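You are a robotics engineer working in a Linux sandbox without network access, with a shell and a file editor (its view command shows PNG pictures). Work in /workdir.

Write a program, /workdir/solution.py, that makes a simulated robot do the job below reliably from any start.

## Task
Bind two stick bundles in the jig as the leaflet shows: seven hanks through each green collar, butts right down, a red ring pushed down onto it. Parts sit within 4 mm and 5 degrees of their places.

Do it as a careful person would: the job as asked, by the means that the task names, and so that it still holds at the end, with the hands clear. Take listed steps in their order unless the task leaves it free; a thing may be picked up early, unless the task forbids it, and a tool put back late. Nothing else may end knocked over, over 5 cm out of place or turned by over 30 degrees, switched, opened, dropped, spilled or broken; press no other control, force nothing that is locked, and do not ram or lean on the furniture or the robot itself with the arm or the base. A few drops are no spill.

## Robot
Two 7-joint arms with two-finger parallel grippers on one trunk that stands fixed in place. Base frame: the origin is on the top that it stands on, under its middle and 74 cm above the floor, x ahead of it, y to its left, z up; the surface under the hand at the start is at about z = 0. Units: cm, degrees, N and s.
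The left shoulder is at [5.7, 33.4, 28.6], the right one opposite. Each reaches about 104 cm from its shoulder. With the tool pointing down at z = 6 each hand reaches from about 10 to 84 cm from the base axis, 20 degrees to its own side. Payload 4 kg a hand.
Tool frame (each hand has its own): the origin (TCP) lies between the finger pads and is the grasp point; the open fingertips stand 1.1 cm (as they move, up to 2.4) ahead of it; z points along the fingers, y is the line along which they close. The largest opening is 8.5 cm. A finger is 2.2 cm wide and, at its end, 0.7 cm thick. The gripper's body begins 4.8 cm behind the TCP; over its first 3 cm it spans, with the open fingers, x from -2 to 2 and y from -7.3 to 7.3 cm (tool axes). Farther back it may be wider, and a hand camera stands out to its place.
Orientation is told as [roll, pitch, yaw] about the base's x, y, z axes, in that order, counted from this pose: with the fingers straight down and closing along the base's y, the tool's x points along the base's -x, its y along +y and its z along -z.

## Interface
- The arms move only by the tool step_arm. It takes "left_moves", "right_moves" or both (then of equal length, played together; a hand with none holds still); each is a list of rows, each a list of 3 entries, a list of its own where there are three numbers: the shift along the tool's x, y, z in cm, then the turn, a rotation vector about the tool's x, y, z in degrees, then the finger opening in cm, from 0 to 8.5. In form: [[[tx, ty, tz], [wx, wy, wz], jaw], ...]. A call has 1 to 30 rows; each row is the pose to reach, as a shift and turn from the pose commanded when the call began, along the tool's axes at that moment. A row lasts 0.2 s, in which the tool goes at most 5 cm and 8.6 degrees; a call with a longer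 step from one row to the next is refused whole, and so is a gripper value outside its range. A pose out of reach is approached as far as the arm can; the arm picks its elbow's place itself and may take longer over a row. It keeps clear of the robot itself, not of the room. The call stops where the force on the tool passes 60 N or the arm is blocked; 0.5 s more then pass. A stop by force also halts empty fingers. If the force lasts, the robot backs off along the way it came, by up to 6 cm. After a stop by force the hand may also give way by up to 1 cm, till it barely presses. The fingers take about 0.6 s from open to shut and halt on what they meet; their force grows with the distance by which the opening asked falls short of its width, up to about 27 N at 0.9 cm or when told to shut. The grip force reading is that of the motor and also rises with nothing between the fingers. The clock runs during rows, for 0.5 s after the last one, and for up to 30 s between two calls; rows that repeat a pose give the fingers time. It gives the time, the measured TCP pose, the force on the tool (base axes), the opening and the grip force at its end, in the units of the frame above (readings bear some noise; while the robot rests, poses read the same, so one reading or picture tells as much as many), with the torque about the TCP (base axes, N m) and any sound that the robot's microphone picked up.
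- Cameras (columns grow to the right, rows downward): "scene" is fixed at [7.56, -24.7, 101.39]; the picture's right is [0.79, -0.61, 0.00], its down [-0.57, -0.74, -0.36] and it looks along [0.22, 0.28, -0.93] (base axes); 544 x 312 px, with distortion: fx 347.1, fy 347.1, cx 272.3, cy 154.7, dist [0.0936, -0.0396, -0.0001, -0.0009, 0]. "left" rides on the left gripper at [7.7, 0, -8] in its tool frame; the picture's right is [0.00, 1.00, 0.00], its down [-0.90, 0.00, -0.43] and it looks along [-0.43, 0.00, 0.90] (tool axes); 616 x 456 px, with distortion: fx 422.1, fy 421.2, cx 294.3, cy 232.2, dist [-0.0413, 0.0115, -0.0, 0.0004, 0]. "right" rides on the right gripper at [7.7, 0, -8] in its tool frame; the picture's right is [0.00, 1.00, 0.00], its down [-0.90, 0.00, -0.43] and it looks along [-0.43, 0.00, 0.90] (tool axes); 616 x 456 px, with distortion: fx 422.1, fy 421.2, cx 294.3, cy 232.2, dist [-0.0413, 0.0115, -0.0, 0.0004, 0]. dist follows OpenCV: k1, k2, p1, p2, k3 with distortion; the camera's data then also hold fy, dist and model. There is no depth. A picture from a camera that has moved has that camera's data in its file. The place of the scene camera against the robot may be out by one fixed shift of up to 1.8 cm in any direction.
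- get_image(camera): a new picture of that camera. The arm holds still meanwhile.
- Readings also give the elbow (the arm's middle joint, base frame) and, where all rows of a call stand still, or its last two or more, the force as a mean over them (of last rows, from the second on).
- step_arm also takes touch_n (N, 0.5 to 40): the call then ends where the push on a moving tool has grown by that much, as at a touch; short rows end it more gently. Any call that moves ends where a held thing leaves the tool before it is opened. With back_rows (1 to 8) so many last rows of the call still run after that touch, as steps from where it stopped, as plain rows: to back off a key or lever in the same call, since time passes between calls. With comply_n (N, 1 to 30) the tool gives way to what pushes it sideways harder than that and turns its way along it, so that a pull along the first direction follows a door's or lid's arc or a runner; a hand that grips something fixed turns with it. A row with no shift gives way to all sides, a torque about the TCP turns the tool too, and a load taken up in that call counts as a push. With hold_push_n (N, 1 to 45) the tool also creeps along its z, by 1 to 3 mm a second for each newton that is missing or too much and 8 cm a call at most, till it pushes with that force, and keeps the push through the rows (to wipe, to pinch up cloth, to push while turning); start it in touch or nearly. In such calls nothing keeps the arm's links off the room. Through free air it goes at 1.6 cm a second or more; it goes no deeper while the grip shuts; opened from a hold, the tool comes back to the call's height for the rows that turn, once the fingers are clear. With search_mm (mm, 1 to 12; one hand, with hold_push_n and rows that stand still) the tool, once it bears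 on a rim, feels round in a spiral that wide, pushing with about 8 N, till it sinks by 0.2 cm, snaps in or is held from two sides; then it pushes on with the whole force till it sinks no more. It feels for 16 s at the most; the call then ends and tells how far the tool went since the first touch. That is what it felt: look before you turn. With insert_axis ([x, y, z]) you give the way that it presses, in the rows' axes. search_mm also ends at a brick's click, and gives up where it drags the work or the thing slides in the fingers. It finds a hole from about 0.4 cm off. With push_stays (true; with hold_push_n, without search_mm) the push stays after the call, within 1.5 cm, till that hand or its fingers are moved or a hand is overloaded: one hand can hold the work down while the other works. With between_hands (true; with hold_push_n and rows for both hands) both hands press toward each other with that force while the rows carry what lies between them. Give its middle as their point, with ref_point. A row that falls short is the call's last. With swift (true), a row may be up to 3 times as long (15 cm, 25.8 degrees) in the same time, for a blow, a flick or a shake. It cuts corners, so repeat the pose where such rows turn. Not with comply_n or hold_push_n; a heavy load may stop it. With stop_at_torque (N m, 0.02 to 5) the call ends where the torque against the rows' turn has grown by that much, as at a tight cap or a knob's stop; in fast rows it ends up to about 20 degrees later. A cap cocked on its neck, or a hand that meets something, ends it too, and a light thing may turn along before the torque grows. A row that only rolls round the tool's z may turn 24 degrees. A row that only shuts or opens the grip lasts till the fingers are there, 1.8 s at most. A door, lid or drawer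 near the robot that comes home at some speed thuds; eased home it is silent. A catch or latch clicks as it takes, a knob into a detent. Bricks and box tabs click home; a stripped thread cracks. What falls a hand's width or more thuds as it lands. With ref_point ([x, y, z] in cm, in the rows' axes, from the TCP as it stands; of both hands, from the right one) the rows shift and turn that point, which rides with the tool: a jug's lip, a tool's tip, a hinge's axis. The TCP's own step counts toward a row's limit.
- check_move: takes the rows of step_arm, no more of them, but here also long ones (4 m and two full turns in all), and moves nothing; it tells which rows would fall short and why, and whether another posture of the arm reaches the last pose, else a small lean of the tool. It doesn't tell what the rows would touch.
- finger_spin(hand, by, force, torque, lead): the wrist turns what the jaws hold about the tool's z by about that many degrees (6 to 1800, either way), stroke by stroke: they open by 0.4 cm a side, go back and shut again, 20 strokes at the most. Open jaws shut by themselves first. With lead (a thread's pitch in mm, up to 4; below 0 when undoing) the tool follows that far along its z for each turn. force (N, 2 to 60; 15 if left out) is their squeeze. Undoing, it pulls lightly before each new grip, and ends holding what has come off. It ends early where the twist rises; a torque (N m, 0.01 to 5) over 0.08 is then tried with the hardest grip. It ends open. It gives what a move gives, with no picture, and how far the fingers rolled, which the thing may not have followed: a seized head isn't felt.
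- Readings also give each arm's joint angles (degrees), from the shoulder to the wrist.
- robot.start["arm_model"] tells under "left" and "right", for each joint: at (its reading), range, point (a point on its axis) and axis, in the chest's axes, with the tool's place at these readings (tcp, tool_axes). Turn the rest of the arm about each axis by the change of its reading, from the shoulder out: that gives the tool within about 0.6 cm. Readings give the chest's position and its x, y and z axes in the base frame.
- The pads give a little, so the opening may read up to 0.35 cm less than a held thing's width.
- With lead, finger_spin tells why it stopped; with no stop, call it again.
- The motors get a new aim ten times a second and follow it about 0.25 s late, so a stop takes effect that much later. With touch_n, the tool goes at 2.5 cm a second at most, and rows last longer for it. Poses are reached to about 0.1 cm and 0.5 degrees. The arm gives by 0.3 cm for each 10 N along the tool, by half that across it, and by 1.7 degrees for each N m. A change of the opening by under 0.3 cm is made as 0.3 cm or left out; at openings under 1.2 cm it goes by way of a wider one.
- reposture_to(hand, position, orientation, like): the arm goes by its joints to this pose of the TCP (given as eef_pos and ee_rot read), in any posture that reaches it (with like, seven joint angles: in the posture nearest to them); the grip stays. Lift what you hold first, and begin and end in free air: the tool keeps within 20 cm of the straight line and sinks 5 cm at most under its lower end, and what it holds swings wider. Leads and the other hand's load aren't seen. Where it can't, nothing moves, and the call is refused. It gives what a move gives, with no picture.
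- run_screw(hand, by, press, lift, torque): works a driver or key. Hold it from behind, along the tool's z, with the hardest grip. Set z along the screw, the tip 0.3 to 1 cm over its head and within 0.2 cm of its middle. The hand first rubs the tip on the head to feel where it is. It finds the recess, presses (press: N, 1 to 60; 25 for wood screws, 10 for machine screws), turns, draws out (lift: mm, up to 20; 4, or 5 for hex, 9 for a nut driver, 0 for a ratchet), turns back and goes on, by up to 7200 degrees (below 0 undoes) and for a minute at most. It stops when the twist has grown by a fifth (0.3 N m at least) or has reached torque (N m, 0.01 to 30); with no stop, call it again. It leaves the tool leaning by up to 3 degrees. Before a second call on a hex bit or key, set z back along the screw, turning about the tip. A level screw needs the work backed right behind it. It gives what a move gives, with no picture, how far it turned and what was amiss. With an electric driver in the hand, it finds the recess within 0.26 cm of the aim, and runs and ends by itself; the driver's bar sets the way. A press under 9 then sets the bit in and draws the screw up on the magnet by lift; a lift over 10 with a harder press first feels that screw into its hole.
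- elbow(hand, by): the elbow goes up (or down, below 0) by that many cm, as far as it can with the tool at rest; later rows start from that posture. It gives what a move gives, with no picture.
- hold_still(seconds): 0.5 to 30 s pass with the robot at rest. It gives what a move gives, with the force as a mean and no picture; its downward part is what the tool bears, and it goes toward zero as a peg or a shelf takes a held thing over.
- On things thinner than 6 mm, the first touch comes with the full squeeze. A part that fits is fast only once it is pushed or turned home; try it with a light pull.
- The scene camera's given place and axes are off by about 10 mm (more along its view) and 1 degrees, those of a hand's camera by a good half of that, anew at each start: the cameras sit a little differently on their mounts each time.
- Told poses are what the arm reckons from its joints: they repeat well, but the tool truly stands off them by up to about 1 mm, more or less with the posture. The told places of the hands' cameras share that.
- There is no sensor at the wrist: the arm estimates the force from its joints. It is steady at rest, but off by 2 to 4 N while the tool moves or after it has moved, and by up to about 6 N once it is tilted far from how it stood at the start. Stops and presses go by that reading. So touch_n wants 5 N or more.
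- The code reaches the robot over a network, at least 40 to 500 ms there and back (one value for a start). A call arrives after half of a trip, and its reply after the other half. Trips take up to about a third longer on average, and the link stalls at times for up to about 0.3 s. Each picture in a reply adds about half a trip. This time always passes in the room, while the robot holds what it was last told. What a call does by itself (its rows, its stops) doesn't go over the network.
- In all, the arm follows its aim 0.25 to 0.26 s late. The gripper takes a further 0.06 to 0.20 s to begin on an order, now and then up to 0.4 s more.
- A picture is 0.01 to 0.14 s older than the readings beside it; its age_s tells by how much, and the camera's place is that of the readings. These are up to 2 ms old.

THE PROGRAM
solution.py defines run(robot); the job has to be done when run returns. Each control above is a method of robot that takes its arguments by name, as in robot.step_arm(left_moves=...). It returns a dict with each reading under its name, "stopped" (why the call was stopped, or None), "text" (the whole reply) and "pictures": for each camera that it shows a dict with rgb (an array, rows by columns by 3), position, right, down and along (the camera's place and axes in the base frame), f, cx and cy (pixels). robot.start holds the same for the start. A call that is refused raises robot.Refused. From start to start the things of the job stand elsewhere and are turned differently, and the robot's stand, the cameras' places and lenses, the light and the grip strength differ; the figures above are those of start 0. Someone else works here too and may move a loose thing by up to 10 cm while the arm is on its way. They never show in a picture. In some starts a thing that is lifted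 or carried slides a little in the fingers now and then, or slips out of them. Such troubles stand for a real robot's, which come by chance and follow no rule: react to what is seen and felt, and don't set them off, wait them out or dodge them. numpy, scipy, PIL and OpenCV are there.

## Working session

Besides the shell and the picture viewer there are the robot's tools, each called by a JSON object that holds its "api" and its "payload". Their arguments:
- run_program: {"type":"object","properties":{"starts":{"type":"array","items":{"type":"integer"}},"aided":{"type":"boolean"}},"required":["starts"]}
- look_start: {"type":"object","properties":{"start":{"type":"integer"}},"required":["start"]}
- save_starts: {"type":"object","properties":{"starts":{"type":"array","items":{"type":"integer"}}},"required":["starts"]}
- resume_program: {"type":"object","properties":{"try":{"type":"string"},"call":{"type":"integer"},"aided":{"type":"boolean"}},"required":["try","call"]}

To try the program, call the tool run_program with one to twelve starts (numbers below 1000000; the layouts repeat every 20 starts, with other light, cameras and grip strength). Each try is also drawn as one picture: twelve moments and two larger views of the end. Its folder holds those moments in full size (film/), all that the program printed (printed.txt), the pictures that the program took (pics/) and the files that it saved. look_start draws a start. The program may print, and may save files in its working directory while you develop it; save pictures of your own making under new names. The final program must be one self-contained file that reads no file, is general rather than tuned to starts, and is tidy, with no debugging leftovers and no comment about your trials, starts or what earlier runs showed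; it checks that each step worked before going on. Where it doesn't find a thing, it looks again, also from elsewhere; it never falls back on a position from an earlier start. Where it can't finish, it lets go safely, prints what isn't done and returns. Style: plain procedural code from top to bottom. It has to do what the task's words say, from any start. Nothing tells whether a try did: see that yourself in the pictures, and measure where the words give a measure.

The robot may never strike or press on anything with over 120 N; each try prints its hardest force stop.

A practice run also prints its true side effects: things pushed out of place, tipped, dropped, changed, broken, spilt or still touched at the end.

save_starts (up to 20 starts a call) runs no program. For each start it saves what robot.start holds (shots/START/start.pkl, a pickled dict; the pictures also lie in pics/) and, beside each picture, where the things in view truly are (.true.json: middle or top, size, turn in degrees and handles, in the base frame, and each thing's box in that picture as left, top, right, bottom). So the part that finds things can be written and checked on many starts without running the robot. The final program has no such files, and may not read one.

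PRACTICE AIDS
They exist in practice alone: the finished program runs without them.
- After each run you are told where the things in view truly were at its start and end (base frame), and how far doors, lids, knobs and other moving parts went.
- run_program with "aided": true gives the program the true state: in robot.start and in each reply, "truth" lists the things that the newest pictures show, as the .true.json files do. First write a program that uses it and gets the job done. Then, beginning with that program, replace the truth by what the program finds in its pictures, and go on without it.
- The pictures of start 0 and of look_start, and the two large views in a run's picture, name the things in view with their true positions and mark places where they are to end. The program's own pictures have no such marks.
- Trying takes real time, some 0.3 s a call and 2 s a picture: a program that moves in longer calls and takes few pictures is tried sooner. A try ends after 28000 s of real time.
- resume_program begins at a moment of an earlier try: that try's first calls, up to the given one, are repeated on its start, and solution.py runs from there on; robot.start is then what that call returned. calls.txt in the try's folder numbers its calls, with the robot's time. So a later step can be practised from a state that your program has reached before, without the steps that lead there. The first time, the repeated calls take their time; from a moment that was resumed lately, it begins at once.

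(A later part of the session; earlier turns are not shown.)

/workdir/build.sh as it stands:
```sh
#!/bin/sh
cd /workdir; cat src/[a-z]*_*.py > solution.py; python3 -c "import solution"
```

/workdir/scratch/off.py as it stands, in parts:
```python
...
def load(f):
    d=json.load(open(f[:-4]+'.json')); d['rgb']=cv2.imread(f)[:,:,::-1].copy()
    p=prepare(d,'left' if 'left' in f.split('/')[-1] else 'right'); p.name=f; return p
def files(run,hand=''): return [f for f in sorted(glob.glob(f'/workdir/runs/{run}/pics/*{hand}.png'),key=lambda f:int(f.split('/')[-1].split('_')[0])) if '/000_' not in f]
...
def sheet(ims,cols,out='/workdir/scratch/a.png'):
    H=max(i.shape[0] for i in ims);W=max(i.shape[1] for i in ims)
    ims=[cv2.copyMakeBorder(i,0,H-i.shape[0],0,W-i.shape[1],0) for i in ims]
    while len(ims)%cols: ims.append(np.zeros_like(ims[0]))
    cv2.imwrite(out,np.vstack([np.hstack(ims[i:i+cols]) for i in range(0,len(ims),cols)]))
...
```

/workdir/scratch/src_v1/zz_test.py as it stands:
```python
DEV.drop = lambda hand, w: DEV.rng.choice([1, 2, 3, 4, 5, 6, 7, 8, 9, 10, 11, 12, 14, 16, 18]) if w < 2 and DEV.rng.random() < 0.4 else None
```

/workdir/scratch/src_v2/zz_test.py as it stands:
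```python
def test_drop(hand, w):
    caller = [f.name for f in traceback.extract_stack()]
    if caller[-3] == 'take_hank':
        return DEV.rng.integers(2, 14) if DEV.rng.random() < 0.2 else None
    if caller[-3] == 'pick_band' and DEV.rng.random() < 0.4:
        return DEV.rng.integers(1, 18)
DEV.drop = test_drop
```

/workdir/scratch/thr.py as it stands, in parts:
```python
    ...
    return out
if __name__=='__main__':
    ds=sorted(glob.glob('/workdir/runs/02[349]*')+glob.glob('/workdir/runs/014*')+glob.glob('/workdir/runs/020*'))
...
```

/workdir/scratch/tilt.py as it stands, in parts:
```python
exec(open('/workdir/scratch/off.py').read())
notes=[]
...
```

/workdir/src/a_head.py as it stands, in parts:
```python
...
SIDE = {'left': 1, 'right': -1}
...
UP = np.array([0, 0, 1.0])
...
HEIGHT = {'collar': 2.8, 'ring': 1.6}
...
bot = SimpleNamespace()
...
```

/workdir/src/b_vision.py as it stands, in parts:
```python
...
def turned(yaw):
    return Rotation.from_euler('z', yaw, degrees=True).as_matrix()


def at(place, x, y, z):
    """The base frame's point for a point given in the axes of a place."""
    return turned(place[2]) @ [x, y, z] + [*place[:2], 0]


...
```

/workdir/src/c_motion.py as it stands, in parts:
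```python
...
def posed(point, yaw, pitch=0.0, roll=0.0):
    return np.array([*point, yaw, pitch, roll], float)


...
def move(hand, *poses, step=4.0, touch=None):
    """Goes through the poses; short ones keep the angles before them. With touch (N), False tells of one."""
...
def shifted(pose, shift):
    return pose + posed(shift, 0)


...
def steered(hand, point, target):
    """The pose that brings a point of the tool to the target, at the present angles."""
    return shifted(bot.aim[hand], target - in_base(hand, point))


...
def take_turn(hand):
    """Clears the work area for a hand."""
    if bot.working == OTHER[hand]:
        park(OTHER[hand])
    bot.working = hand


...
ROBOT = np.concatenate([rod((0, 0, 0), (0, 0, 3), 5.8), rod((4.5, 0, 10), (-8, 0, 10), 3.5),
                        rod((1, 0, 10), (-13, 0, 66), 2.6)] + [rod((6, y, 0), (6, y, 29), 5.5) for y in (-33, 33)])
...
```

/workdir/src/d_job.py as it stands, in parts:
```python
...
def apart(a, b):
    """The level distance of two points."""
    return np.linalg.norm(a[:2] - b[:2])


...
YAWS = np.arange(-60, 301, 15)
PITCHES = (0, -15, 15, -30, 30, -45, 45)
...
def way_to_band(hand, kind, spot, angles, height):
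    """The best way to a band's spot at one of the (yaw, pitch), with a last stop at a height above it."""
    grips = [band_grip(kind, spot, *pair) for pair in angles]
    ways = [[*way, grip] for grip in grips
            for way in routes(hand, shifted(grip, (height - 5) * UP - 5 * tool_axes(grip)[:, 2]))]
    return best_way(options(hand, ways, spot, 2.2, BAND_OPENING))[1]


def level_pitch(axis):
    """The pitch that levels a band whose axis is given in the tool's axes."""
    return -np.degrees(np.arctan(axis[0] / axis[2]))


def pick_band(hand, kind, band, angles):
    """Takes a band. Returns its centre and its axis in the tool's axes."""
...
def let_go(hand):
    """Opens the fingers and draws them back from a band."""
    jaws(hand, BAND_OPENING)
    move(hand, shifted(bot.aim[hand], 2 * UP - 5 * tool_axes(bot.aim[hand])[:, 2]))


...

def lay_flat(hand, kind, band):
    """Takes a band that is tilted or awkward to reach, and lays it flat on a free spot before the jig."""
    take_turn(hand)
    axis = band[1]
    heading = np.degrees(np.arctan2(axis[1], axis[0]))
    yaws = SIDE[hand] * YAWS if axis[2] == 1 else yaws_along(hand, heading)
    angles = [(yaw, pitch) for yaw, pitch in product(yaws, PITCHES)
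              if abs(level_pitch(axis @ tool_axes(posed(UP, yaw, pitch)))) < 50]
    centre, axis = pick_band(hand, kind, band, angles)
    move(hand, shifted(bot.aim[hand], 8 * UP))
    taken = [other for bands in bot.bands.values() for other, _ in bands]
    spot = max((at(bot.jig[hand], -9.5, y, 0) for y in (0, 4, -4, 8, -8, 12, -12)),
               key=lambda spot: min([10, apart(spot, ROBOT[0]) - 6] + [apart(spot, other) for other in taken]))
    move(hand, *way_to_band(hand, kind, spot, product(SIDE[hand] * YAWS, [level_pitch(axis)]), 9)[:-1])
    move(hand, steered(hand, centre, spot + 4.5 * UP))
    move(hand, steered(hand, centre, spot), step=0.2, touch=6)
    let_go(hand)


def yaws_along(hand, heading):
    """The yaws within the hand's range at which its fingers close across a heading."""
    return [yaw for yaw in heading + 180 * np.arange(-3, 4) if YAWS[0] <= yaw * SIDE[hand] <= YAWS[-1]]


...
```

View /workdir/runs/031_start154/film.png

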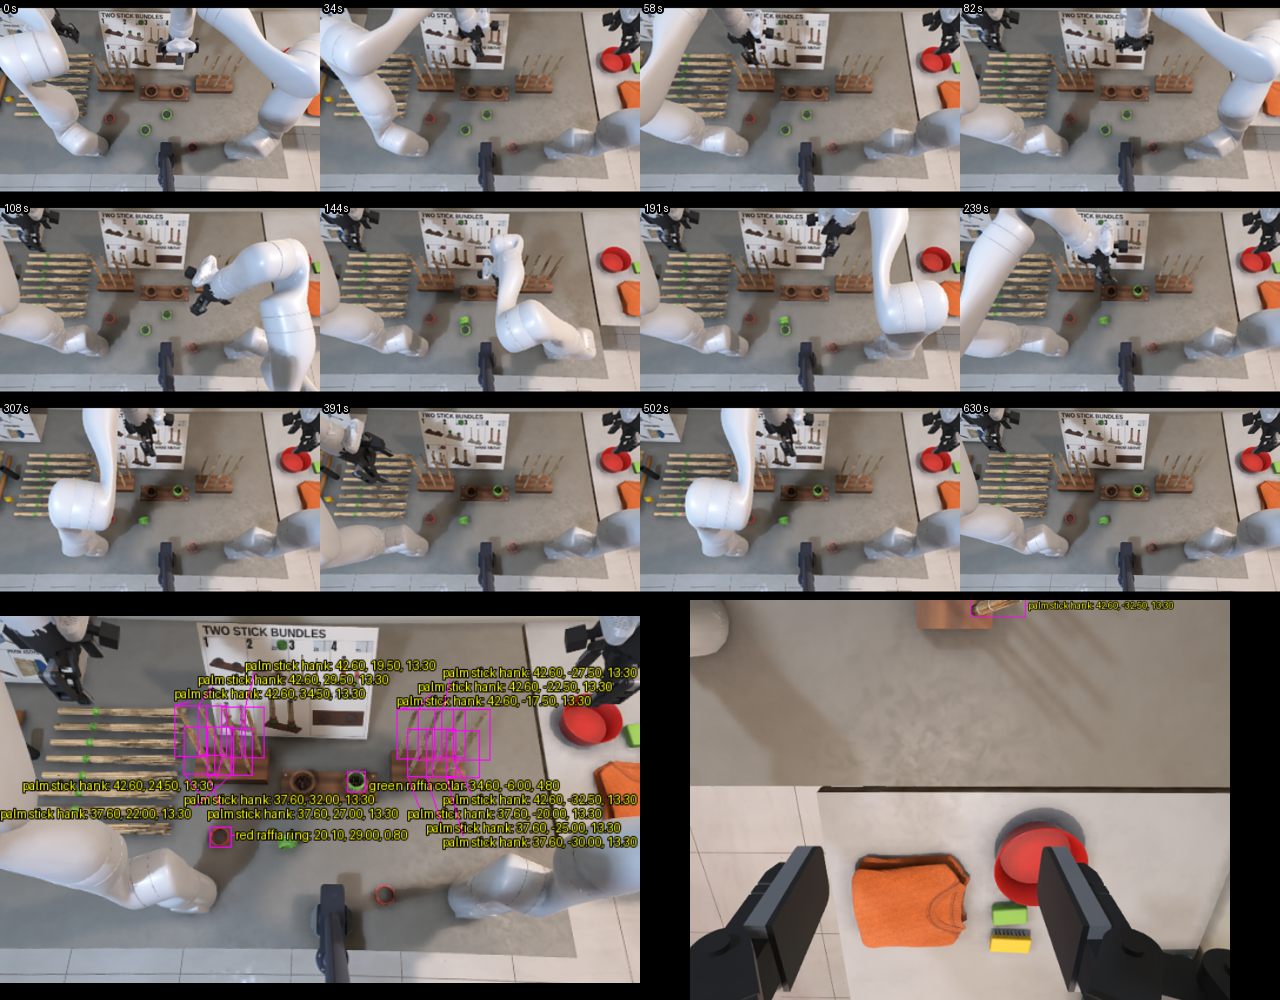

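```bash
cd /workdir; python3 - <<'E'
p='src/d_job.py'; s=open(p).read()
old=s[s.index("def lay_flat("):s.index("def yaws_along(")]
new='''def lay_flat(hand, kind, band):
    """Takes a band that is tilted or awkward to reach, and lays it on a free spot before the jig.

    One that stood on its side is turned so far that it tips flat as the fingers open.
    """
    take_turn(hand)
    axis = band[1]
    yaws = SIDE[hand] * YAWS if axis[2] == 1 else yaws_along(hand, np.degrees(np.arctan2(axis[1], axis[0])))
    centre, axis = pick_band(hand, kind, band, product(yaws, PITCHES))
    move(hand, shifted(bot.aim[hand], 8 * UP))
    taken = [other for bands in bot.bands.values() for other, _ in bands]
    spot = max((at(bot.jig[hand], -9.5, y, 0) for y in (0, 4, -4, 8, -8, 12, -12)),
               key=lambda spot: min([10, apart(spot, ROBOT[0]) - 6] + [apart(spot, other) for other in taken]))
    angles = product(SIDE[hand] * YAWS, [np.clip(level_pitch(axis), -50, 55)])
    move(hand, *way_to_band(hand, kind, spot, angles, 9)[:-1])
    move(hand, steered(hand, centre, spot + 4.5 * UP))
    move(hand, steered(hand, centre, spot), step=0.2, touch=6)
    let_go(hand)


'''
s=s.replace(old,new); open(p,'w').write(s)
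E
grep -n "state" runs/031_start154/log.txt | head; cat scratch/resume.py; ls scratch scratch/src_v2; grep -rn "DEV.drop" scratch --include=* -l | head
```

```text
5:       # state 4 learn_jig ('left',)
21:       # state 25 learn_rack ('left',)
26:       # state 28 learn_jig ('right',)
44:       # state 51 learn_rack ('right',)
49:       # state 54 seat_collar ('right',)
124:       # state 115 seat_collar ('left',)
"""usage: resume.py RUN N BODY (N: state or picture number) -> writes src/zz_test.py"""
import pickle,sys,base64
run,n,body=sys.argv[1],int(sys.argv[2]),sys.argv[3]
st=pickle.load(open(f'/workdir/runs/{run}/states.pkl','rb'))
if n in st: s=st[n]
else:
    shot=[x for x in pickle.load(open(f'/workdir/runs/{run}/shots.pkl','rb')) if x['n']==n][0]
    s=pickle.dumps({**pickle.loads(shot['state']),'now':shot['now']})
open('/workdir/src/zz_test.py','w').write(f"DEV.resume, DEV.first = {base64.b64encode(s)!r}, {n}\ndef body():\n    "+body.replace('\\n','\n    ')+"\nDEV.body = body\n")
scratch:
a.png
b.png
base.py
cal.pkl
collect1.py
drops.py
ev.sh
ev014.pkl
exp1.py
fin.py
final.py
geo1.py
geo2.py
geo3.py
geo4.py
geo5.py
hank1.py
keep.py
lg.sh
m_left_0.png
m_left_12.png
m_left_18.png
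m_left_6.png
m_right_0.png
m_right_12.png
m_right_18.png
m_right_6.png
m_scene_0.png
m_scene_18.png
m_scene_9.png
map.py
mont.py
off.py
resume.py
runs.pkl
s0.png
src_v1
src_v2
sub.py
t.py
t1.py
t2.py
t3.py
t4.py
t5.py
t6.py
t7.py
t8.py
t9.py
thr.py
tilt.py
v.py
vis.py
zz_drop_all.py
zz_drop_hanks.py

scratch/src_v2:
a_head.py
b_vision.py
ba_stray.py
c_motion.py
d_job.py
z_dev.py
zz_test.py
scratch/keep.py
scratch/zz_drop_all.py
scratch/src_v1/zz_test.py
scratch/src_v1/z_dev.py
scratch/src_v2/zz_test.py
scratch/src_v2/z_dev.py
scratch/zz_drop_hanks.py
```

```bash
cd /workdir; cat src/b_vision.py | sed -n 150,363p
```

```text
    for reach, step, lowest in ((3, 0.1, 30), (0.4, 0.04, 0)):
        bot.mount[hand], rims = v[3:], []
        for pic, y in product(pics, (-SOCKET_Y, SOCKET_Y)):
            centre = at(v, 0, y, RIM_Z)
            shifts, score = match(pic, placed(RIM[::2], (*centre[:2], 0)), (reach, reach), step)
            if score.max() > 0.4 and pic.origin[2] > lowest:
                rims.append((pic, y, project(pic, centre + shifts[score == score.max()][0])))
        if len(rims) < 6:
            return None
        v = least_squares(rim_errors, v, args=(rims,), loss='soft_l1').x
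    for reach in (3, 2, 2):
        bot.mount[hand] = v[3:]
        edges = [edges_near(pic, placed(JIG, v), reach) for pic in pics]
        v = least_squares(edge_errors, v, args=(edges,), loss='soft_l1', f_scale=0.3).x
    errors = edge_errors(v, edges)
    note('calibrate', hand, len(rims), v, len(errors), np.median(abs(errors)))
    return v[:3] if np.median(abs(errors)) < 0.65 else None


def refine(pic, outline, place):
    """A place shifted so that the outline lies on the picture's edges, or None where it doesn't."""
    shift = np.zeros(2)
    for reach in (4, 2):
        edges = edges_near(pic, placed(outline, place + [*shift, 0]), reach * max(1, 30 / pic.origin[2]))
        if edges[2].sum() < 30:
            return None
        fit = least_squares(lambda v: misfit(pic, placed(outline, place + [*v, 0]), edges), shift,
                            loss='cauchy', f_scale=0.5)
        shift = fit.x
    note('refine', shift, len(fit.fun), np.mean(abs(fit.fun) < 1))
    return place + [*shift, 0] if np.mean(abs(fit.fun) < 1) > 0.4 else None


def find_rack(pic, near):
    """The place of the rack that stands near the given place, or None."""
    tries = [(*match(pic, placed(RACK[::2], near + [0, 0, turn]), (8, 8), 0.1), turn) for turn in (-4, -2, 0, 2, 4)]
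    shifts, score, turn = max(tries, key=lambda t: t[1].max())
    note('rack', score.max(), shifts[score == score.max()][0], turn)
    if score.max() < 0.25:
        return None
    return refine(pic, RACK, near + [*shifts[score == score.max()][0, :2], turn])


# ---------------------------------------------------------------- collars and rings ("bands")

def band_mask(pic, kind):
    """The pixels that have a band's colour."""
    return np.uint8(pic.red > 0.4 if kind == 'ring' else pic.red < -0.35)


def foot(kind, centre, axis):
    """The point under a band's centre that is level with its lowest edge."""
    return centre - UP * (axis[2] * HEIGHT[kind] / 2 + np.hypot(*axis[:2]) * BAND_R)


def silhouette(eye, centre, axis, height):
    """Points on a band's outer border and on its hole's, as seen from an eye, and which of the latter show."""
    rise = (eye - centre) @ axis
    axis, rise = axis * np.sign(rise), max(abs(rise), 0.1)
    toward = eye - centre - rise * axis
    away = np.linalg.norm(toward)
    angle = np.arange(48) * np.pi / 24
    out = (np.outer(np.cos(angle), toward) + np.outer(np.sin(angle), np.cross(axis, toward))) / away
    facing = np.cos(angle) * away
    outer = centre + BAND_R * out + np.outer(np.where(facing > BAND_R, -0.5, 0.5), axis * (height - 0.2))
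    inner = centre + BORE_R * out + np.outer(np.where(facing > BORE_R, 0.5, -0.5), axis * (height - 0.4))
    return outer, inner, 2 * abs(facing - BORE_R) * BORE_R * rise > 1.2 * height * (away ** 2 + BORE_R ** 2)


def fit_band(pics, kind, centre, axis, slack, tilt=0.0):
    """Fits a band to the border of its colour, from a guess that may be off by slack (x, y, z) and tilt.

    Returns its centre and axis, and the share of its outline that lies on that border.
    """
    sights = []
    for pic in pics:
        mask, eye = band_mask(pic, kind), camera(pic)[0]
        gap = cv2.distanceTransform(1 - mask, cv2.DIST_L2, 5) - cv2.distanceTransform(mask, cv2.DIST_L2, 5)
        sights.append((pic, eye, cv2.GaussianBlur(gap, (0, 0), 1.0), pic.shot['f'] / np.linalg.norm(centre - eye)))
    freedom = np.array([*slack, *[np.radians(tilt)] * 3, 0.05])

    def pose(v):
        return centre + (v * freedom)[:3], Rotation.from_rotvec((v * freedom)[3:6]).apply(axis)

    def errors(v, holes):
        band = pose(v)
        for (pic, eye, gap, scale), open_part in zip(sights, holes):
            outer, inner, _ = silhouette(eye, *band, HEIGHT[kind])
            pixels = project(pic, np.concatenate([outer, inner[open_part]]))
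            yield np.where(inside(pic, pixels), sample(gap, pixels) / scale + v[6] * freedom[6], 1)

    def cost(v, holes, spread):
        return sum(np.log1p((error / spread) ** 2).mean() for error in errors(v, holes)) + 0.01 * v @ v

    v = np.zeros(7)
    for spread in (0.5, 0.1):
        holes = [silhouette(sight[1], *pose(v), HEIGHT[kind])[2] for sight in sights]
        v = minimize(cost, v, args=(holes, spread), method='BFGS', options={'eps': 0.01, 'gtol': 1e-3}).x
    shares = [np.mean(abs(error) < max(0.13, 1.2 / sight[3])) for error, sight in zip(errors(v, holes), sights)]
    middle, normal = pose(v)
    return middle, normal * np.copysign(1, normal[2]), np.mean(shares)


def patches(pic, kind):
    """The middle pixels of the patches that have a band's colour and about its size."""
    mask = cv2.morphologyEx(band_mask(pic, kind), cv2.MORPH_CLOSE, np.ones((11, 11), np.uint8))
    for x, y, wide, high, area in cv2.connectedComponentsWithStats(mask)[2][1:]:
        pixel = (x + wide / 2, y + high / 2)
        scale = pic.shot['f'] / np.linalg.norm(back_project(pic, pixel, 1) - pic.origin)
        if area > 2 * scale ** 2 and 3.5 < max(wide, high) / scale < 14:
            yield pixel


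def band_pose(pics, kind, near):
    """The centre, axis and quality of the band that several pictures show near a point, level or not."""
    def fit(axis, tilt):
        centre, axis, _ = fit_band(pics, kind, near, axis, (1, 1, 2), tilt)
        shares = sorted(fit_band([pic], kind, centre, axis, (0.1, 0.1, 0))[2] for pic in pics)
        return centre, axis, np.mean(shares[-2:])

    level = fit(UP, 0)
    if level[2] > 0.85:
        return level
    tilted = max((fit(turned(yaw) @ [np.sin(tilt), 0, np.cos(tilt)], 20)
                  for tilt, yaws in ((0.5, (0, 120, 240)), (1.5, (0, 60, 120))) for yaw in yaws), key=lambda band: band[2])
    note('level', level, 'tilted', tilted)
    slope, sunk = np.hypot(*tilted[1][:2]), max(0, -foot(kind, *tilted[:2])[2])
    return tilted if slope > 0.17 and tilted[2] > level[2] + 0.08 + 0.17 * slope + 0.25 * sunk else level


def find_bands(pics, kind):
    """The bands of a kind over the table that at least two of the pictures show, as (centre, axis, quality)."""
    cover = [cv2.GaussianBlur(band_mask(pic, kind).astype(np.float32), (0, 0), 14) for pic in pics]
    sightings, found = [], []
    for pic in pics:
        for pixel in patches(pic, kind):
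            ray = np.array([back_project(pic, pixel, z) for z in np.arange(1, 28, 0.5)])
            covered = np.array([sample(image, project(other, ray)) * inside(other, project(other, ray))
                                for other, image in zip(pics, cover)])
            best = np.sqrt(covered).sum(0).argmax()
            sightings.append((ray[best], [other for other, amount in zip(pics, covered[:, best]) if amount > 0.05]))
    for near, showing in sorted(sightings, key=lambda sighting: -len(sighting[1])):
        if len(showing) > 1 and near[0] > TABLE_EDGE_X and all(np.linalg.norm(near - band[0]) > 3.5 for band in found):
            found.append(band_pose(showing, kind, near))
            note('band', kind, near, len(showing), *found[-1])
    return [band for band in found if band[0][2] > 0]


def ring_height(pic, middle):
    """The height of the lower edge of a ring round the bundle that stands at middle, or None."""
    toward = np.angle(complex(*(camera(pic)[0] - middle)[:2])) + np.linspace(-0.8, 0.8, 17)
    zs = np.arange(RIM_Z, BUNDLE_TOP_Z + 4, 0.1)
    x, y = middle[0] + BAND_R * np.cos(toward), middle[1] + BAND_R * np.sin(toward)
    pixels = project(pic, np.stack(np.broadcast_arrays(x, y, zs[:, None]), -1))
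    red = (sample(band_mask(pic, 'ring'), pixels, 0) * inside(pic, pixels)).mean(1)
    edge = np.correlate(red, np.repeat([-1, 1], 12) / 12)
    note('ring height', zs[edge.argmax() + 12], edge.max())
    return zs[edge.argmax() + 12] - BAND_BEVEL if edge.max() > 0.2 else None


# ---------------------------------------------------------------- a hank between the fingers

def peaks(profile):
    """A profile in units of its usual spread."""
    return profile / (1.5 * np.median(abs(profile)) + 1e-9)


def fit_hank(pic, grip, axes, length):
    """Measures a hank that hangs from the grip point along the z of axes, about length long.

    Returns its butt, the direction from top to butt, and how clearly both ties showed.
    """
    eye = (camera(pic)[0] - grip) @ axes

    def seen(image, x, y, z):
        return sample(image, project(pic, grip + np.stack(np.broadcast_arrays(x, y, z), -1) @ axes.T))

    # Sideways: the straight strip that stands out best.
    zs, ys = np.arange(5, length - 1, 0.4), np.arange(-3.5, 3.51, 0.025)
    strip = 0
    for image in (pic.yellow, -0.3 * pic.log[..., 2]):
        slope = np.clip(gaussian_filter1d(seen(image, 0, ys, zs[:, None]), 2.5, order=1), -0.03, 0.03)
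        strip = strip + np.roll(slope, 23, 1) - np.roll(slope, -23, 1)
    y_top, y_butt = np.meshgrid(np.arange(-0.5, 0.51, 0.02), np.arange(-2.8, 2.81, 0.02))
    line = y_top[..., None] + (y_butt - y_top)[..., None] * zs / length
    score = map_coordinates(strip, [np.indices(line.shape)[2], (line - ys[0]) / 0.025], order=1).mean(-1)
    y_top, y_butt = y_top.flat[score.argmax()], y_butt.flat[score.argmax()]

    # Lengthways: the white ties and the butt, by the angle under which the camera sees them.
    rays = np.arange(1, 40, 0.02)
    slant = np.tan(np.radians(rays))[:, None]
    depth = np.minimum((eye[0] - HANK_R) / slant, length - eye[2])
    round_ = np.radians(np.linspace(-50, 50, 13))
    front = (eye[0] - depth * slant + HANK_R * (np.cos(round_) - 1),
             y_top + (y_butt - y_top) * (eye[2] + depth) / length + HANK_R * np.sin(round_), eye[2] + depth)
    straw = seen(pic.yellow, *front).mean(1)
    tie = peaks(gaussian_filter1d(straw - 0.5 * seen(pic.log[..., 2], *front).mean(1), 9, order=2))
    butt = peaks(gaussian_filter1d(straw, 12, order=1))

    def marks(x_butt, slide):
        levels = [length + slide - height for height in (0.75, *TIES)]
        return [np.degrees(np.arctan2(eye[0] - HANK_R - x_butt * z / (length + slide), z - eye[2])) for z in levels]

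    grid = np.meshgrid(np.arange(-5, 5, 0.04), np.arange(-1.5, 2.9, 0.05))
    score = sum(weight * np.arcsinh(np.interp(mark, rays, profile) / 2)
                for mark, profile, weight in zip(marks(*grid), (butt, tie, tie), (0.7, 1, 1)))
    score -= 0.15 * sum(np.log1p((values / 0.3) ** 2) for values in grid)
    guess = [values.flat[score.argmax()] for values in grid]
    found = [np.where(abs(rays - mark) < 0.3, profile, -np.inf).argmax()
             for mark, profile in zip(marks(*guess), (butt, tie, tie))]
    x_butt, slide = least_squares(lambda v: (marks(*v) - rays[found]) / [0.15, 0.04, 0.06], guess, loss='cauchy').x
    down = axes @ [x_butt, y_butt - y_top, length + slide]
    note('hank', np.array([x_butt, slide, y_top, y_butt]), marks(x_butt, slide) - rays[found], np.array([butt[found[0]], *tie[found[1:]]]))
    return grip + axes @ [x_butt, y_butt, length + slide], down / np.linalg.norm(down), tie[found[1:]].min()
```

```bash
cd /workdir; cat scratch/zz_drop_all.py; python3 scratch/resume.py 031_start154 115 "attempt(seat_collar,'left')\npark('left')" && ./build.sh
```

```text
def test_drop(hand, w):
    caller = [f.name for f in traceback.extract_stack()]
    if caller[-3] == 'take_hank':
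        return DEV.rng.integers(2, 14) if DEV.rng.random() < 0.2 else None
    if caller[-3] == 'pick_band' and DEV.rng.random() < 0.4:
        return DEV.rng.integers(1, 18)
DEV.drop = test_drop
```

{"api": "resume_program", "payload": {"try": "031_start154", "call": 115}}

```text
start 154: the program ran to its end; ended at 380 s after 70 calls; force stops 0; side effects: none; picture: runs/032_start154/film.png
truly, at the start (base frame, cm): palm stick hank middle [42.6, 34.5, 13.3], turned -90.0 degrees; palm stick hank middle [42.6, 29.5, 13.3], turned -90.0 degrees; palm stick hank middle [42.6, 24.5, 13.3], turned -90.0 degrees; palm stick hank middle [42.6, 19.5, 13.3], turned -90.0 degrees; palm stick hank middle [37.6, 32.0, 13.3], turned -90.0 degrees; palm stick hank middle [37.6, 27.0, 13.3], turned -90.0 degrees; palm stick hank middle [37.6, 22.0, 13.3], turned -90.0 degrees; green raffia collar middle [14.1, 10.4, 1.4], turned 4.0 degrees; red raffia ring middle [20.1, 29.0, 0.8], turned -149.0 degrees; palm stick hank middle [42.6, -17.5, 13.3], turned -90.0 degrees; palm stick hank middle [42.6, -22.5, 13.3], turned -90.0 degrees; palm stick hank middle [42.6, -27.5, 13.3], turned -90.0 degrees; palm stick hank middle [42.6, -32.5, 13.3], turned -90.0 degrees; palm stick hank middle [37.6, -20.0, 13.3], turned -90.0 degrees; palm stick hank middle [37.6, -25.0, 13.3], turned -90.0 degrees; palm stick hank middle [37.6, -30.0, 13.3], turned -90.0 degrees
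truly, at the end (base frame, cm): palm stick hank middle [42.6, 34.5, 13.3], turned -90.0 degrees; palm stick hank middle [42.6, 29.5, 13.3], turned -90.0 degrees; palm stick hank middle [42.6, 24.5, 13.3], turned -90.0 degrees; palm stick hank middle [42.6, 19.5, 13.3], turned -90.0 degrees; palm stick hank middle [37.6, 32.0, 13.3], turned -90.0 degrees; palm stick hank middle [37.6, 27.0, 13.3], turned -90.0 degrees; palm stick hank middle [37.6, 22.0, 13.3], turned -90.0 degrees; green raffia collar middle [34.6, -6.0, 4.8], turned 79.0 degrees; red raffia ring middle [20.1, 29.0, 0.8], turned -149.0 degrees; palm stick hank middle [42.6, -17.5, 13.3], turned -90.0 degrees; palm stick hank middle [42.6, -22.5, 13.3], turned -90.0 degrees; palm stick hank middle [42.6, -27.5, 13.3], turned -90.0 degrees; palm stick hank middle [42.6, -32.5, 13.3], turned -90.0 degrees; palm stick hank middle [37.6, -20.0, 13.3], turned -90.0 degrees; palm stick hank middle [37.6, -25.0, 13.3], turned -90.0 degrees; palm stick hank middle [37.6, -30.0, 13.3], turned -90.0 degrees
```

```bash
cd /workdir; grep -v '^ *#' runs/032_start154/log.txt | grep -v level | cut -c1-150
```

```text
 252.2 band collar [18.7  11.45  3.  ] 5 [18.74 11.4   2.61] [0.97 0.22 0.06] 1.0
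 252.2 band collar [34.64 -5.39  1.  ] 4 [34.49 -5.92  4.99] [0. 0. 1.] 0.85
 252.2 band collar [34.13 -6.39  1.5 ] 4 [34.13 -6.39  1.5 ] [0. 0. 1.] 0.47
 252.2 band ring [  6.32 -12.66   1.5 ] 4 [  6.08 -12.9    0.8 ] [0. 0. 1.] 0.92
 252.2 band ring [19.98 28.56  1.  ] 4 [20.08 29.03  1.  ] [0. 0. 1.] 0.95
 252.2 way left 24 4 42.28 [19.04 11.47  3.61 12.73 15.    0.  ] 2.27
 277.7 pick collar [18.74 11.4   2.43] [0.97 0.22 0.06] [-0.04  0.06  0.  ] 0.9
 286.0 way left 12 4 13.0 [ 24.29   0.37   3.49  45.   -50.     0.  ] 4.74
 299.0 MISHAP seat_collar left the collar had to be laid flat first
 330.9 band collar [25.    0.93  2.  ] 5 [25.03  0.9   1.57] [0. 0. 1.] 0.95
 330.9 band collar [34.58 -5.29  1.  ] 4 [34.52 -5.97  4.85] [0. 0. 1.] 0.85
 330.9 band ring [  6.28 -12.7    1.5 ] 4 [  6.01 -12.96   0.63] [0. 0. 1.] 0.95
 330.9 band ring [19.95 28.62  1.  ] 4 [20.05 29.1   0.77] [0. 0. 1.] 0.97
 330.9 way left 365 4 42.28 [25.03  0.9   3.4  45.    0.    0.  ] 1.6
 347.8 pick collar [25.03  0.9   1.4 ] [0. 0. 1.] [-0.01 -0.    0.  ] 0.81
 354.5 way left 75 4 13.0 [34.44  8.02  6.8  90.    0.    0.  ] 2.62
 358.1 refine [ 0.06 -0.09] 105 0.87
 358.1 held collar [ 0.03 -0.13  1.97] -0.05 0.91
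 366.4 set collar [0.03 0.02 0.07] True
 372.4 refine [ 0.07 -0.05] 102 0.78
 372.4 collar [-0.01 -0.07  0.  ] 0.75
```

View /workdir/runs/032_start154/film.png

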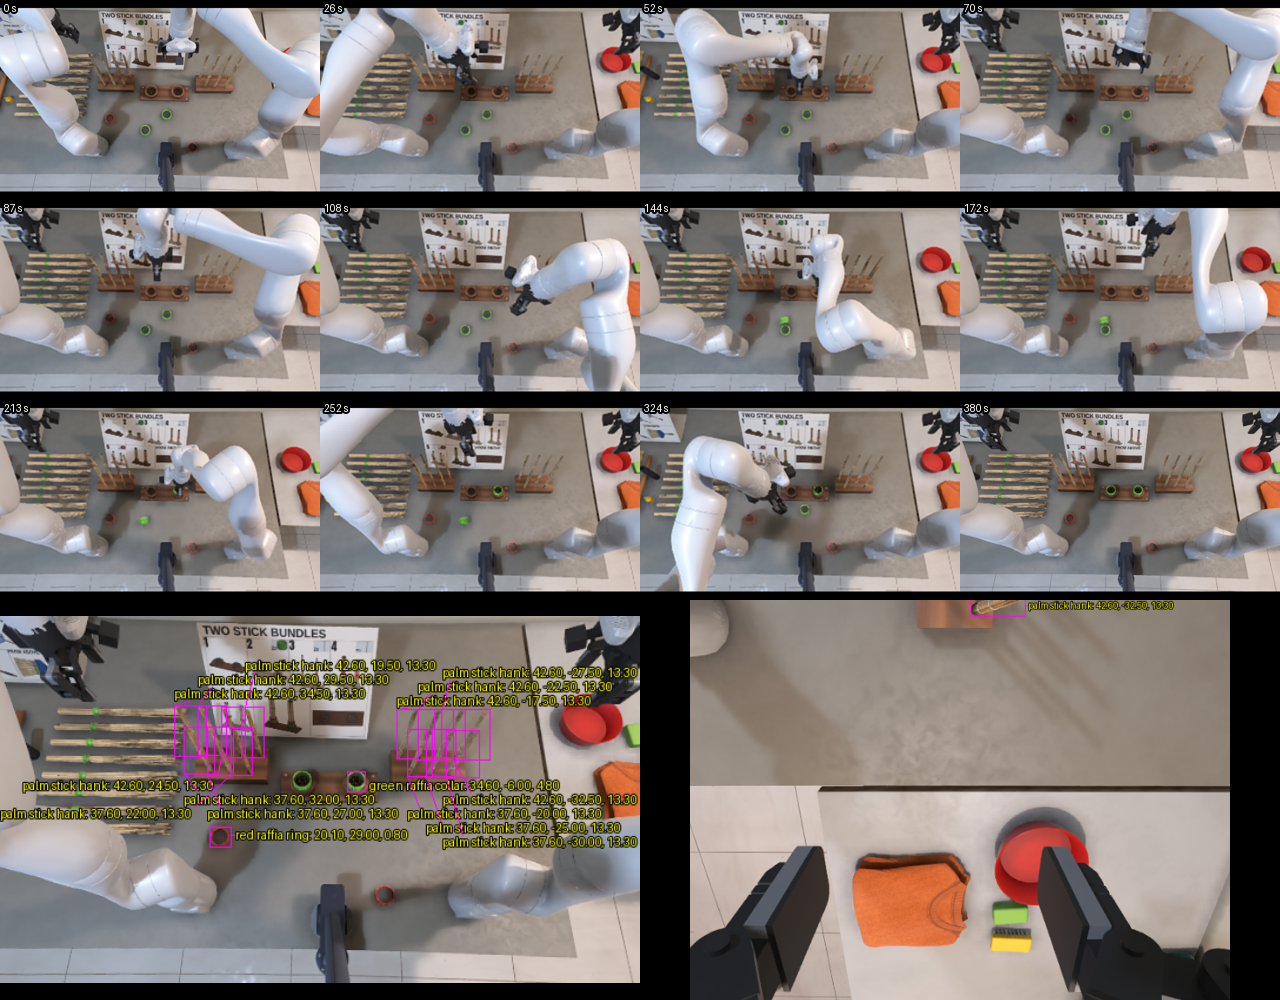

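```bash
cd /workdir; cat > scratch/cover.py <<'E'
exec(open('/workdir/scratch/off.py').read())
import multiprocessing as mp, os
def note(*a): pass
def reachable(hand, way): return True
def setup(run, n):
    st=pickle.load(open(f'/workdir/runs/{run}/states.pkl','rb')); k=sorted(st)
    vars(bot).update(pickle.loads(st[k[n]]))
    for h in SIDE: bot.aim[h]=posed((38,42*SIDE[h],44),90*SIDE[h])
    bot.bands={k:[] for k in HEIGHT}
def one(a):
    run,n,kind,x,y,head=a; setup(run,n)
    jig=bot.jig['left']; p=np.array([x,y,0.])
    l=(p-[*jig[:2],0])@turned(jig[2])
    if abs(l[0])<4+2.2 and abs(l[1])<13+2.2: return None
    if l[0]>9: return None
    for s in SIDE:
        q=p-[*bot.rack[s][:2],0]
        if abs(q[0])<4.7+2.2 and abs(q[1])<10+2.2: return None
    if (np.linalg.norm(ROBOT[:,:3]-(p+2*UP),axis=1)-ROBOT[:,3]).min()<2.3: return None
    axis=UP if head is None else turned(head)@[1,0,0.02]
    for hand in (('left','right') if y>0 else ('right','left')):
        yaws=SIDE[hand]*YAWS if head is None else yaws_along(hand,head)
        try:
            way_to_band(hand,kind,p,product(yaws,PITCHES),9); return True
        except NoWay: pass
    return False
if __name__=='__main__':
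    run=sys.argv[1]; rng=np.random.default_rng(0)
    for n,kind in ((4,'collar'),(-4,'ring')):
        xs=np.arange(44,1,-4.); ys=np.arange(44,-45,-4.)
        heads=(None,0,45,90,135)
        jobs=[(run,n,kind,x,y,h) for x in xs for y in ys for h in heads]
        with mp.Pool(os.cpu_count()) as P: r=P.map(one,jobs,chunksize=5)
        r=np.array(r,object).reshape(len(xs),len(ys),5)
        print(kind, bot.jig if 0 else '')
        for i,x in enumerate(xs):
            print(f'{x:3.0f} '+' '.join('  ' if c[0] is None else ('.' if c[0] else 'F')+str(sum(not v for v in c[1:])).replace('0','.') for c in r[i]))
E
nproc; time OMP_NUM_THREADS=1 timeout 560 python3 scratch/cover.py 031_start151
```

```text
2
collar 
 44                                                                     
 40 .. .3                                                          .. ..
 36 .. .1                                                          .. ..
 32 .. .. .2 .2 .2 .2 .2                         .2 .3 .3 .3 .3 .1 .. ..
 28 .. .. .. .. .. .. .. .. .. .1 .. .. .1 .1 .. .. .. .. .. .. .. .. ..
 24 .. .1 .. .. .. .. .. .. .. .. .. .. .. .. .. .. .. .. .. .. .. .1 ..
 20 .. .. .. .. .. .. .. .. .. .. .. .. .. .. .. .. .. .. .. .. .. .. ..
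 16 .. .. .. .1 .. .. .. .. .. .. .. .. .. .. .. .. .. .. .. .1 .. .. ..
 12 .. .1       .2 .1 .. .. .. .. .. .1 .. .. .. .. .. .1 .2       .1 ..
  8 ..             .2 .. .. .. .1 .2    .2 .1 .. .. .. .2             ..
  4 ..             .1 .. .. .. .2          .2 .. .. .. .1             ..
ring 
 44                                                                     
 40 .. .3                                                          .. ..
 36 .. .2                                                          .. ..
 32 .. .. .2 .3 .3 .3 .2                         .2 .3 .3 .3 .3 .1 .. ..
 28 .. .. .. .. .. .. .. .. .. .1 .. .. .1 .2 .. .. .. .. .. .. .. .. ..
 24 .. .. .. .. .. .. .. .. .. .. .. .. .. .. .. .. .. .. .. .. .. .. ..
 20 .. .. .. .. .. .. .. .. .. .. .. .. .. .. .. .. .. .. .. .. .. .. ..
 16 .. .. .. .1 .. .. .. .. .. .. .. .. .. .. .. .. .. .. .. .1 .. .. ..
 12 .. .1       .2 .1 .. .. .. .. .. .1 .. .. .. .. .. .1 .2       .1 ..
  8 ..             .2 .. .. .. .1 .2    .2 .1 .. .. .. .2             ..
  4 ..             .1 .. .. .. .2          .2 .. .. .. .1             ..
real	4m4.699s
user	8m2.662s
sys	0m0.318s
```

```bash
cd /workdir; awk '/fit_ring \(.left/{f=1} f' runs/031_start156/log.txt | grep -v level | head -48 | cut -c1-175 | sed 's/ q\[.*e\[[^]]*\]//'
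```

```text
       # state 374 fit_ring ('left',)
       #375 step left t711.6 [33.26, -1.23, 31.05] [0.0, -0.1, 90.2] F[1.8, 0.0, 0.1] w8.52  
       #376 step left t712.9 [33.24, -1.22, 37.02] [-0.1, 0.0, 90.2] F[1.0, -0.8, 0.0] w8.52  
       #377 repo left t717.5 [37.98, 42.03, 44.02] [0.1, -0.2, 90.0] F[1.1, 0.0, -0.2] w8.52  
       #378 step left t721.0 [40.21, 8.12, 33.97] [-0.1, 61.9, 59.8] F[-3.0, 1.6, -0.5] w8.52  
       #379 step left t722.3 [40.21, 8.22, 25.06] [0.1, 62.3, 60.1] F[-3.5, 1.6, -0.7] w8.52  
       #380 pic left
 722.3 refine [0.01 0.17] 202 0.76
 722.3 ring height 5.35 0.0
       #382 step left t726.2 [26.98, 4.93, 44.54] [-0.1, 25.1, 90.0] F[-0.5, 1.1, -0.3] w8.52  
       #383 pic left
       #385 step left t729.2 [26.99, 32.93, 44.47] [0.0, 25.2, 90.1] F[-0.9, 1.6, 0.0] w8.52  
       #386 pic left
       #388 step left t732.3 [18.19, 10.12, 42.27] [-0.3, 15.0, 119.8] F[1.2, 0.6, -0.1] w8.52  
       #389 pic left
       #391 step left t735.1 [14.02, -5.07, 44.55] [-0.1, 24.9, 90.0] F[0.0, 1.8, 0.3] w8.52  
       #392 pic left
       #394 step left t738.2 [38.05, 5.5, 42.3] [-0.2, 15.0, 89.9] F[0.9, 1.3, 0.3] w8.52  
       #395 pic left
 738.2 band collar [34.5  -1.99  1.  ] 4 [34.31 -1.69  3.82] [ 0.57 -0.1   0.81] 0.56
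 738.2 band collar [ 34.21 -15.14   1.5 ] 3 [ 34.4  -15.79   5.15] [0. 0. 1.] 0.49
 738.2 band collar [ 34.97 -16.66   1.  ] 2 [ 34.52 -15.83   4.74] [0. 0. 1.] 0.48
 738.2 band collar [ 35.66 -16.38   1.  ] 2 [ 34.52 -15.83   4.74] [0. 0. 1.] 0.49
 738.2 band ring [20.   19.68  1.  ] 5 [20.08 19.56  0.93] [0. 0. 1.] 0.99
 738.2 way left 193 4 42.28 [ 20.16  19.26   2.76 105.   -15.     0.  ] 1.72
       #397 step left t756.9 [38.01, 5.49, 42.31] [-0.3, 15.0, 89.9] F[1.1, 1.3, 0.4] w7.04  
       #398 step left t760.0 [20.5, 18.0, 11.6] [0.3, -15.0, 105.0] F[2.5, -0.8, 0.5] w7.04  
       #399 pic left
 760.0 pick ring [20.08 19.56  0.8 ] [0. 0. 1.] [ 0.02 -0.13  0.  ] 1.0
       #400 step left t761.7 [20.09, 19.16, 6.3] [0.1, -15.2, 105.1] F[1.3, -0.6, 0.6] w7.04  
       #401 step left t764.0 [20.15, 19.15, 2.88] [-0.1, -15.3, 105.1] F[1.9, -1.0, 2.8] w7.04  
       #402 step left t765.5 [20.19, 19.1, 2.74] [0.2, -14.9, 104.8] F[2.4, -1.0, 0.8] w0.0  
       #403 step left t767.1 [20.16, 19.13, 2.77] [0.2, -14.9, 104.8] F[2.5, -0.4, 0.8] w7.0  
 767.1 MISHAP fit_ring left the fingers did not close on the part
       #404 step left t769.6 [20.14, 19.15, 37.04] [-0.1, -14.8, 104.9] F[2.4, -1.1, -0.4] w7.0  
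       #405 repo left t774.1 [38.0, 41.99, 44.0] [0.1, 0.1, 90.2] F[0.6, -0.1, -0.1] w7.0  
       #406 step right t775.0 [38.0, -41.99, 43.97] [-0.3, 0.0, -90.2] F[0.7, -0.1, -0.7] w0.0  
       #407 repo right t776.2 [38.0, -41.99, 43.98] [-0.3, 0.0, -90.2] F[0.7, -0.1, -0.7] w0.0  
       #408 step left t777.5 [38.01, 41.95, 44.0] [0.1, 0.1, 90.2] F[0.6, -0.1, -0.2] w8.52  
       #409 step left t778.5 [38.01, 41.95, 44.0] [0.1, 0.1, 90.2] F[0.7, 0.0, -0.1] w8.52  
       #410 repo left t779.5 [38.01, 41.95, 44.0] [0.1, 0.1, 90.2] F[0.7, -0.1, 0.1] w8.52  
       #411 step left t782.9 [40.19, 8.15, 34.03] [-0.2, 62.1, 59.9] F[-3.0, 2.0, -0.2] w8.52  
       #412 step left t784.2 [40.19, 8.13, 25.05] [-0.2, 62.3, 59.8] F[-4.2, 2.8, 1.1] w8.52  
       #413 pic left
 784.2 refine [-0.    0.17] 201 0.78
 784.2 ring height 5.35 0.0
       #415 step left t788.0 [26.96, 4.91, 44.52] [-0.3, 25.2, 89.8] F[-0.3, -0.1, -0.3] w8.52  
       #416 pic left
```

```bash
cd /workdir; python3 - <<'E'
import glob,re
for d in sorted(glob.glob('runs/024*')+glob.glob('runs/029*')+glob.glob('runs/031*')):
    L=open(d+'/log.txt').read().split('\n'); out=[]
    for i,l in enumerate(L):
        if ' pick ring' in l:
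            for m in L[i+1:i+6]:
                g=re.search(r'\[([^]]*)\] \[([^]]*)\] F\[([^]]*)\] w([\d.]+)',m)
                if g and float(g.group(4))<6:
                    p=eval(g.group(1)); r=eval(g.group(2)); out.append(f"z{p[2]:.2f} p{r[1]:.0f} w{g.group(4)}"); break
    print(d[-3:],' | '.join(out))
E
grep -B12 "905.6 MISHAP" runs/031_start153/log.txt | cut -c1-175 | sed 's/ q\[.*e\[[^]]*\]//'
```

```text
129 z2.83 p-15 w4.88 | z6.42 p62 w4.88 | z2.58 p-0 w4.84 | z6.43 p62 w4.88 | z6.41 p62 w4.8
130 z2.85 p-30 w4.88 | z6.39 p62 w4.88 | z2.81 p-15 w4.88 | z6.33 p62 w4.84
131 z2.86 p-30 w4.83 | z6.42 p62 w4.83 | z2.78 p-45 w4.86 | z6.40 p62 w4.8
132 z2.77 p-15 w4.88 | z6.41 p62 w4.72 | z2.87 p-30 w4.75 | z6.41 p62 w4.72
133 z2.81 p-30 w4.82 | z6.36 p62 w4.82 | z2.81 p-30 w4.75 | z6.39 p62 w4.72
134 z2.84 p-30 w4.76 | z6.43 p62 w4.73 | z2.90 p-15 w4.87 | z6.44 p62 w4.76
135 z2.82 p-15 w4.72 | z6.39 p62 w4.76 | z2.84 p-30 w4.76 | z6.35 p62 w4.76
136 z2.77 p-15 w4.77 | z6.37 p62 w4.88 | z2.67 p-45 w4.88 | z6.44 p62 w4.83
137 z2.77 p-15 w4.88 | z6.39 p62 w4.76 | z2.78 p-15 w4.88 | z6.28 p62 w4.72
138 z2.75 p-15 w4.72 | z6.34 p62 w4.72 | z2.74 p-15 w4.87 | z6.62 p62 w4.77
139 z2.86 p-30 w4.71 | z6.39 p62 w4.71 | z2.84 p-30 w4.86 | z6.41 p62 w4.86
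140 z2.72 p-15 w4.88 | z6.38 p62 w4.8 | z2.76 p-45 w4.8 | z6.40 p62 w4.8
141 z2.82 p-30 w4.88 | z6.39 p62 w4.88 | z2.83 p-30 w4.75 | z6.39 p62 w4.72
142 z2.84 p-30 w4.87 | z6.43 p62 w4.87 | z2.83 p-30 w4.87 | z6.39 p62 w4.83
143 z2.80 p-15 w4.87 | z6.44 p62 w4.83 | z2.85 p-30 w4.83 | z6.41 p62 w4.83
144 z2.80 p-15 w4.88 | z6.37 p62 w4.88 | z2.88 p-30 w4.88 | z6.44 p62 w4.88
145 z2.78 p-45 w4.88 | z6.45 p62 w4.88 | z2.72 p-45 w4.84 | z6.42 p62 w4.8
146 z2.83 p-30 w4.85 | z6.45 p62 w4.85 | z2.80 p-15 w4.81 | z6.44 p62 w4.88
147 z2.74 p-15 w4.74 | z6.47 p62 w4.74 | z2.73 p-15 w4.83 | z6.44 p62 w4.83
148 z2.78 p-15 w4.85 | z6.45 p62 w4.85 | z2.73 p-45 w4.85 | z6.36 p62 w4.88
149 z2.77 p-15 w4.89 | z6.41 p62 w4.84 | z2.57 p0 w4.84 | z6.43 p62 w4.89
150 z2.86 p-30 w4.88 | z6.41 p62 w4.88 | z2.79 p-15 w4.88 | z6.45 p62 w4.88
151 z2.80 p-30 w4.84 | z6.42 p62 w4.76 | z2.77 p-45 w4.76 | z6.42 p62 w4.88
152 z2.77 p-15 w4.88 | z6.35 p62 w4.72 | z2.74 p-45 w4.8 | z6.41 p62 w4.88
153 z2.88 p-30 w4.82 | z2.81 p-15 w4.75 | z6.46 p62 w4.9 | z2.86 p-30 w4.75 | z6.38 p62 w4.72
154 
155 z2.77 p-15 w4.71 | z6.45 p62 w4.88 | z2.74 p-45 w4.77 | z6.46 p62 w4.88
156 z2.74 p-15 w0.0 | z2.74 p-45 w4.72 | z2.59 p0 w4.72 | z6.46 p62 w4.72 | z2.74 p-45 w4.88 | z6.41 p62 w4.84
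157 z2.80 p-15 w4.86 | z6.42 p62 w4.71 | z2.77 p-15 w4.86 | z6.45 p62 w4.71
160 z2.72 p-15 w4.86 | z6.41 p62 w4.86 | z2.73 p-45 w4.79 | z6.45 p62 w4.75
 869.7 level (array([ 21.82, -27.05,   1.54]), array([0., 0., 1.]), np.float64(0.6039141414141413)) tilted (array([ 21.94, -27.53,   0.54]), array([ 0.  , -0.04,  1.  ]), np.f
 869.7 band ring [ 21.85 -26.59   1.  ] 2 [ 21.82 -27.05   1.54] [0. 0. 1.] 0.6
 869.7 way left 143 4 42.28 [ 13.69  16.65   2.82  90.   -30.     0.  ] 2.06
       #409 step left t892.2 [38.03, 5.52, 42.31] [0.0, 15.0, 89.9] F[-0.6, -1.8, -0.3] w6.98  
       #410 step left t895.4 [13.64, 14.16, 11.13] [0.0, -30.2, 90.2] F[3.1, -2.8, 0.1] w6.98  
       #411 pic left
 895.4 pick ring [13.69 17.25  0.8 ] [0. 0. 1.] [0.1  0.08 0.  ] 1.0
       #412 step left t897.3 [13.76, 16.75, 6.36] [0.0, -30.0, 90.2] F[-0.3, -1.7, -0.5] w6.98  
       #413 step left t899.8 [13.75, 16.73, 2.85] [0.0, -30.0, 90.2] F[-1.7, -2.1, -0.6] w6.98  
       #414 step left t901.7 [13.76, 16.72, 2.88] [0.0, -29.9, 90.2] F[-1.7, -2.1, -0.5] w4.82  
 901.7 way left 33 4 13.0 [ 38.9   10.43   6.82   0.   -30.     0.  ] 4.53
       #416 step left t905.6 [28.39, 12.62, 15.68] [-0.1, -29.9, 32.0] F[-2.1, -1.9, 0.3] w0.0 stopped in row 11 (left hand): the he
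 905.6 MISHAP fit_ring left the part slipped out of the fingers
```

```bash
cd /workdir; python3 scratch/resume.py 031_start156 399 "take_bearings('left')\nmove('left',[20.09,19.16,6.3])\nmove('left',[20.17,19.13,2.76],step=.5,touch=8)\nlook('left')\njaws('left',0)\nlook('left')" && ./build.sh
```

```text
(no output)
```

{"api": "resume_program", "payload": {"try": "031_start156", "call": 399}}

```text
start 156: the program ran to its end; ended at 766 s after 5 calls; force stops 0; side effects: bind ring1 is still touched; picture: runs/033_start156/film.png
truly, at the start (base frame, cm): palm stick hank middle [42.6, 24.5, 13.3], turned -90.0 degrees; palm stick hank middle [42.6, 19.5, 13.3], turned -90.0 degrees; palm stick hank middle [42.6, 14.5, 13.3], turned -90.0 degrees; palm stick hank middle [42.6, 9.5, 13.3], turned -90.0 degrees; palm stick hank middle [37.6, 22.0, 13.3], turned -90.0 degrees; palm stick hank middle [37.6, 17.0, 13.3], turned -90.0 degrees; palm stick hank middle [37.6, 12.0, 13.3], turned -90.0 degrees; green raffia collar middle [25.8, 8.9, 1.4], turned -56.0 degrees; red raffia ring middle [20.2, 19.3, 0.8], turned -44.0 degrees; palm stick hank middle [42.6, -27.5, 13.3], turned -90.0 degrees; palm stick hank middle [42.6, -32.5, 13.3], turned -90.0 degrees; palm stick hank middle [42.6, -37.5, 13.3], turned -90.0 degrees; palm stick hank middle [42.6, -42.5, 13.3], turned -90.0 degrees; palm stick hank middle [37.6, -30.0, 13.3], turned -90.0 degrees; palm stick hank middle [37.6, -35.0, 13.3], turned -90.0 degrees; palm stick hank middle [37.6, -40.0, 13.3], turned -90.0 degrees
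truly, at the end (base frame, cm): palm stick hank middle [33.3, -1.4, 13.7], turned -90.0 degrees; palm stick hank middle [34.5, -0.6, 13.7], turned -90.0 degrees; palm stick hank middle [35.7, -1.3, 13.7], turned -87.0 degrees; palm stick hank middle [34.5, -2.0, 13.7], turned -90.0 degrees; palm stick hank middle [33.4, -2.8, 13.7], turned -89.0 degrees; palm stick hank middle [34.5, -3.4, 13.7], turned -90.0 degrees; palm stick hank middle [35.6, -2.7, 13.7], turned -90.0 degrees; green raffia collar middle [34.5, -2.0, 4.8], turned -60.0 degrees; red raffia ring middle [20.5, 21.6, 2.6], turned -6.0 degrees; palm stick hank middle [34.5, -16.0, 13.7], turned -90.0 degrees; palm stick hank middle [35.7, -16.7, 13.7], turned -90.0 degrees; palm stick hank middle [34.4, -17.5, 13.7], turned -60.0 degrees; palm stick hank middle [33.4, -16.7, 13.7], turned -90.0 degrees; palm stick hank middle [35.7, -15.3, 13.7], turned -90.0 degrees; palm stick hank middle [34.5, -14.6, 13.7], turned -90.0 degrees; palm stick hank middle [33.4, -15.3, 13.7], turned -90.0 degrees
```

```bash
cd /workdir; cat > scratch/t.py <<'E'
exec(open('/workdir/scratch/off.py').read())
fs=files('033_start156')[-2:]
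sheet([cv2.imread(f) for f in fs],2)
E
python3 scratch/t.py; cat runs/033_start156/log.txt | cut -c1-120
```

```text
       #400 step left t761.5 [20.07, 19.16, 6.35] [0.0, -15.2, 105.2] F[1.9, -0.1, 0.6] w7.04 q[ 23  33 -40 137  40  40 
       #401 step left t763.8 [20.16, 19.16, 2.89] [-0.2, -15.2, 105.2] F[2.2, 0.1, 3.4] w7.04 q[ 29  38 -33 138  48  33 
       #402 pic left
       #403 step left t765.7 [20.17, 19.11, 2.78] [-0.1, -14.9, 104.9] F[2.7, -1.3, 3.0] w0.0 q[ 29  38 -33 139  49  33 
       #404 pic left
```

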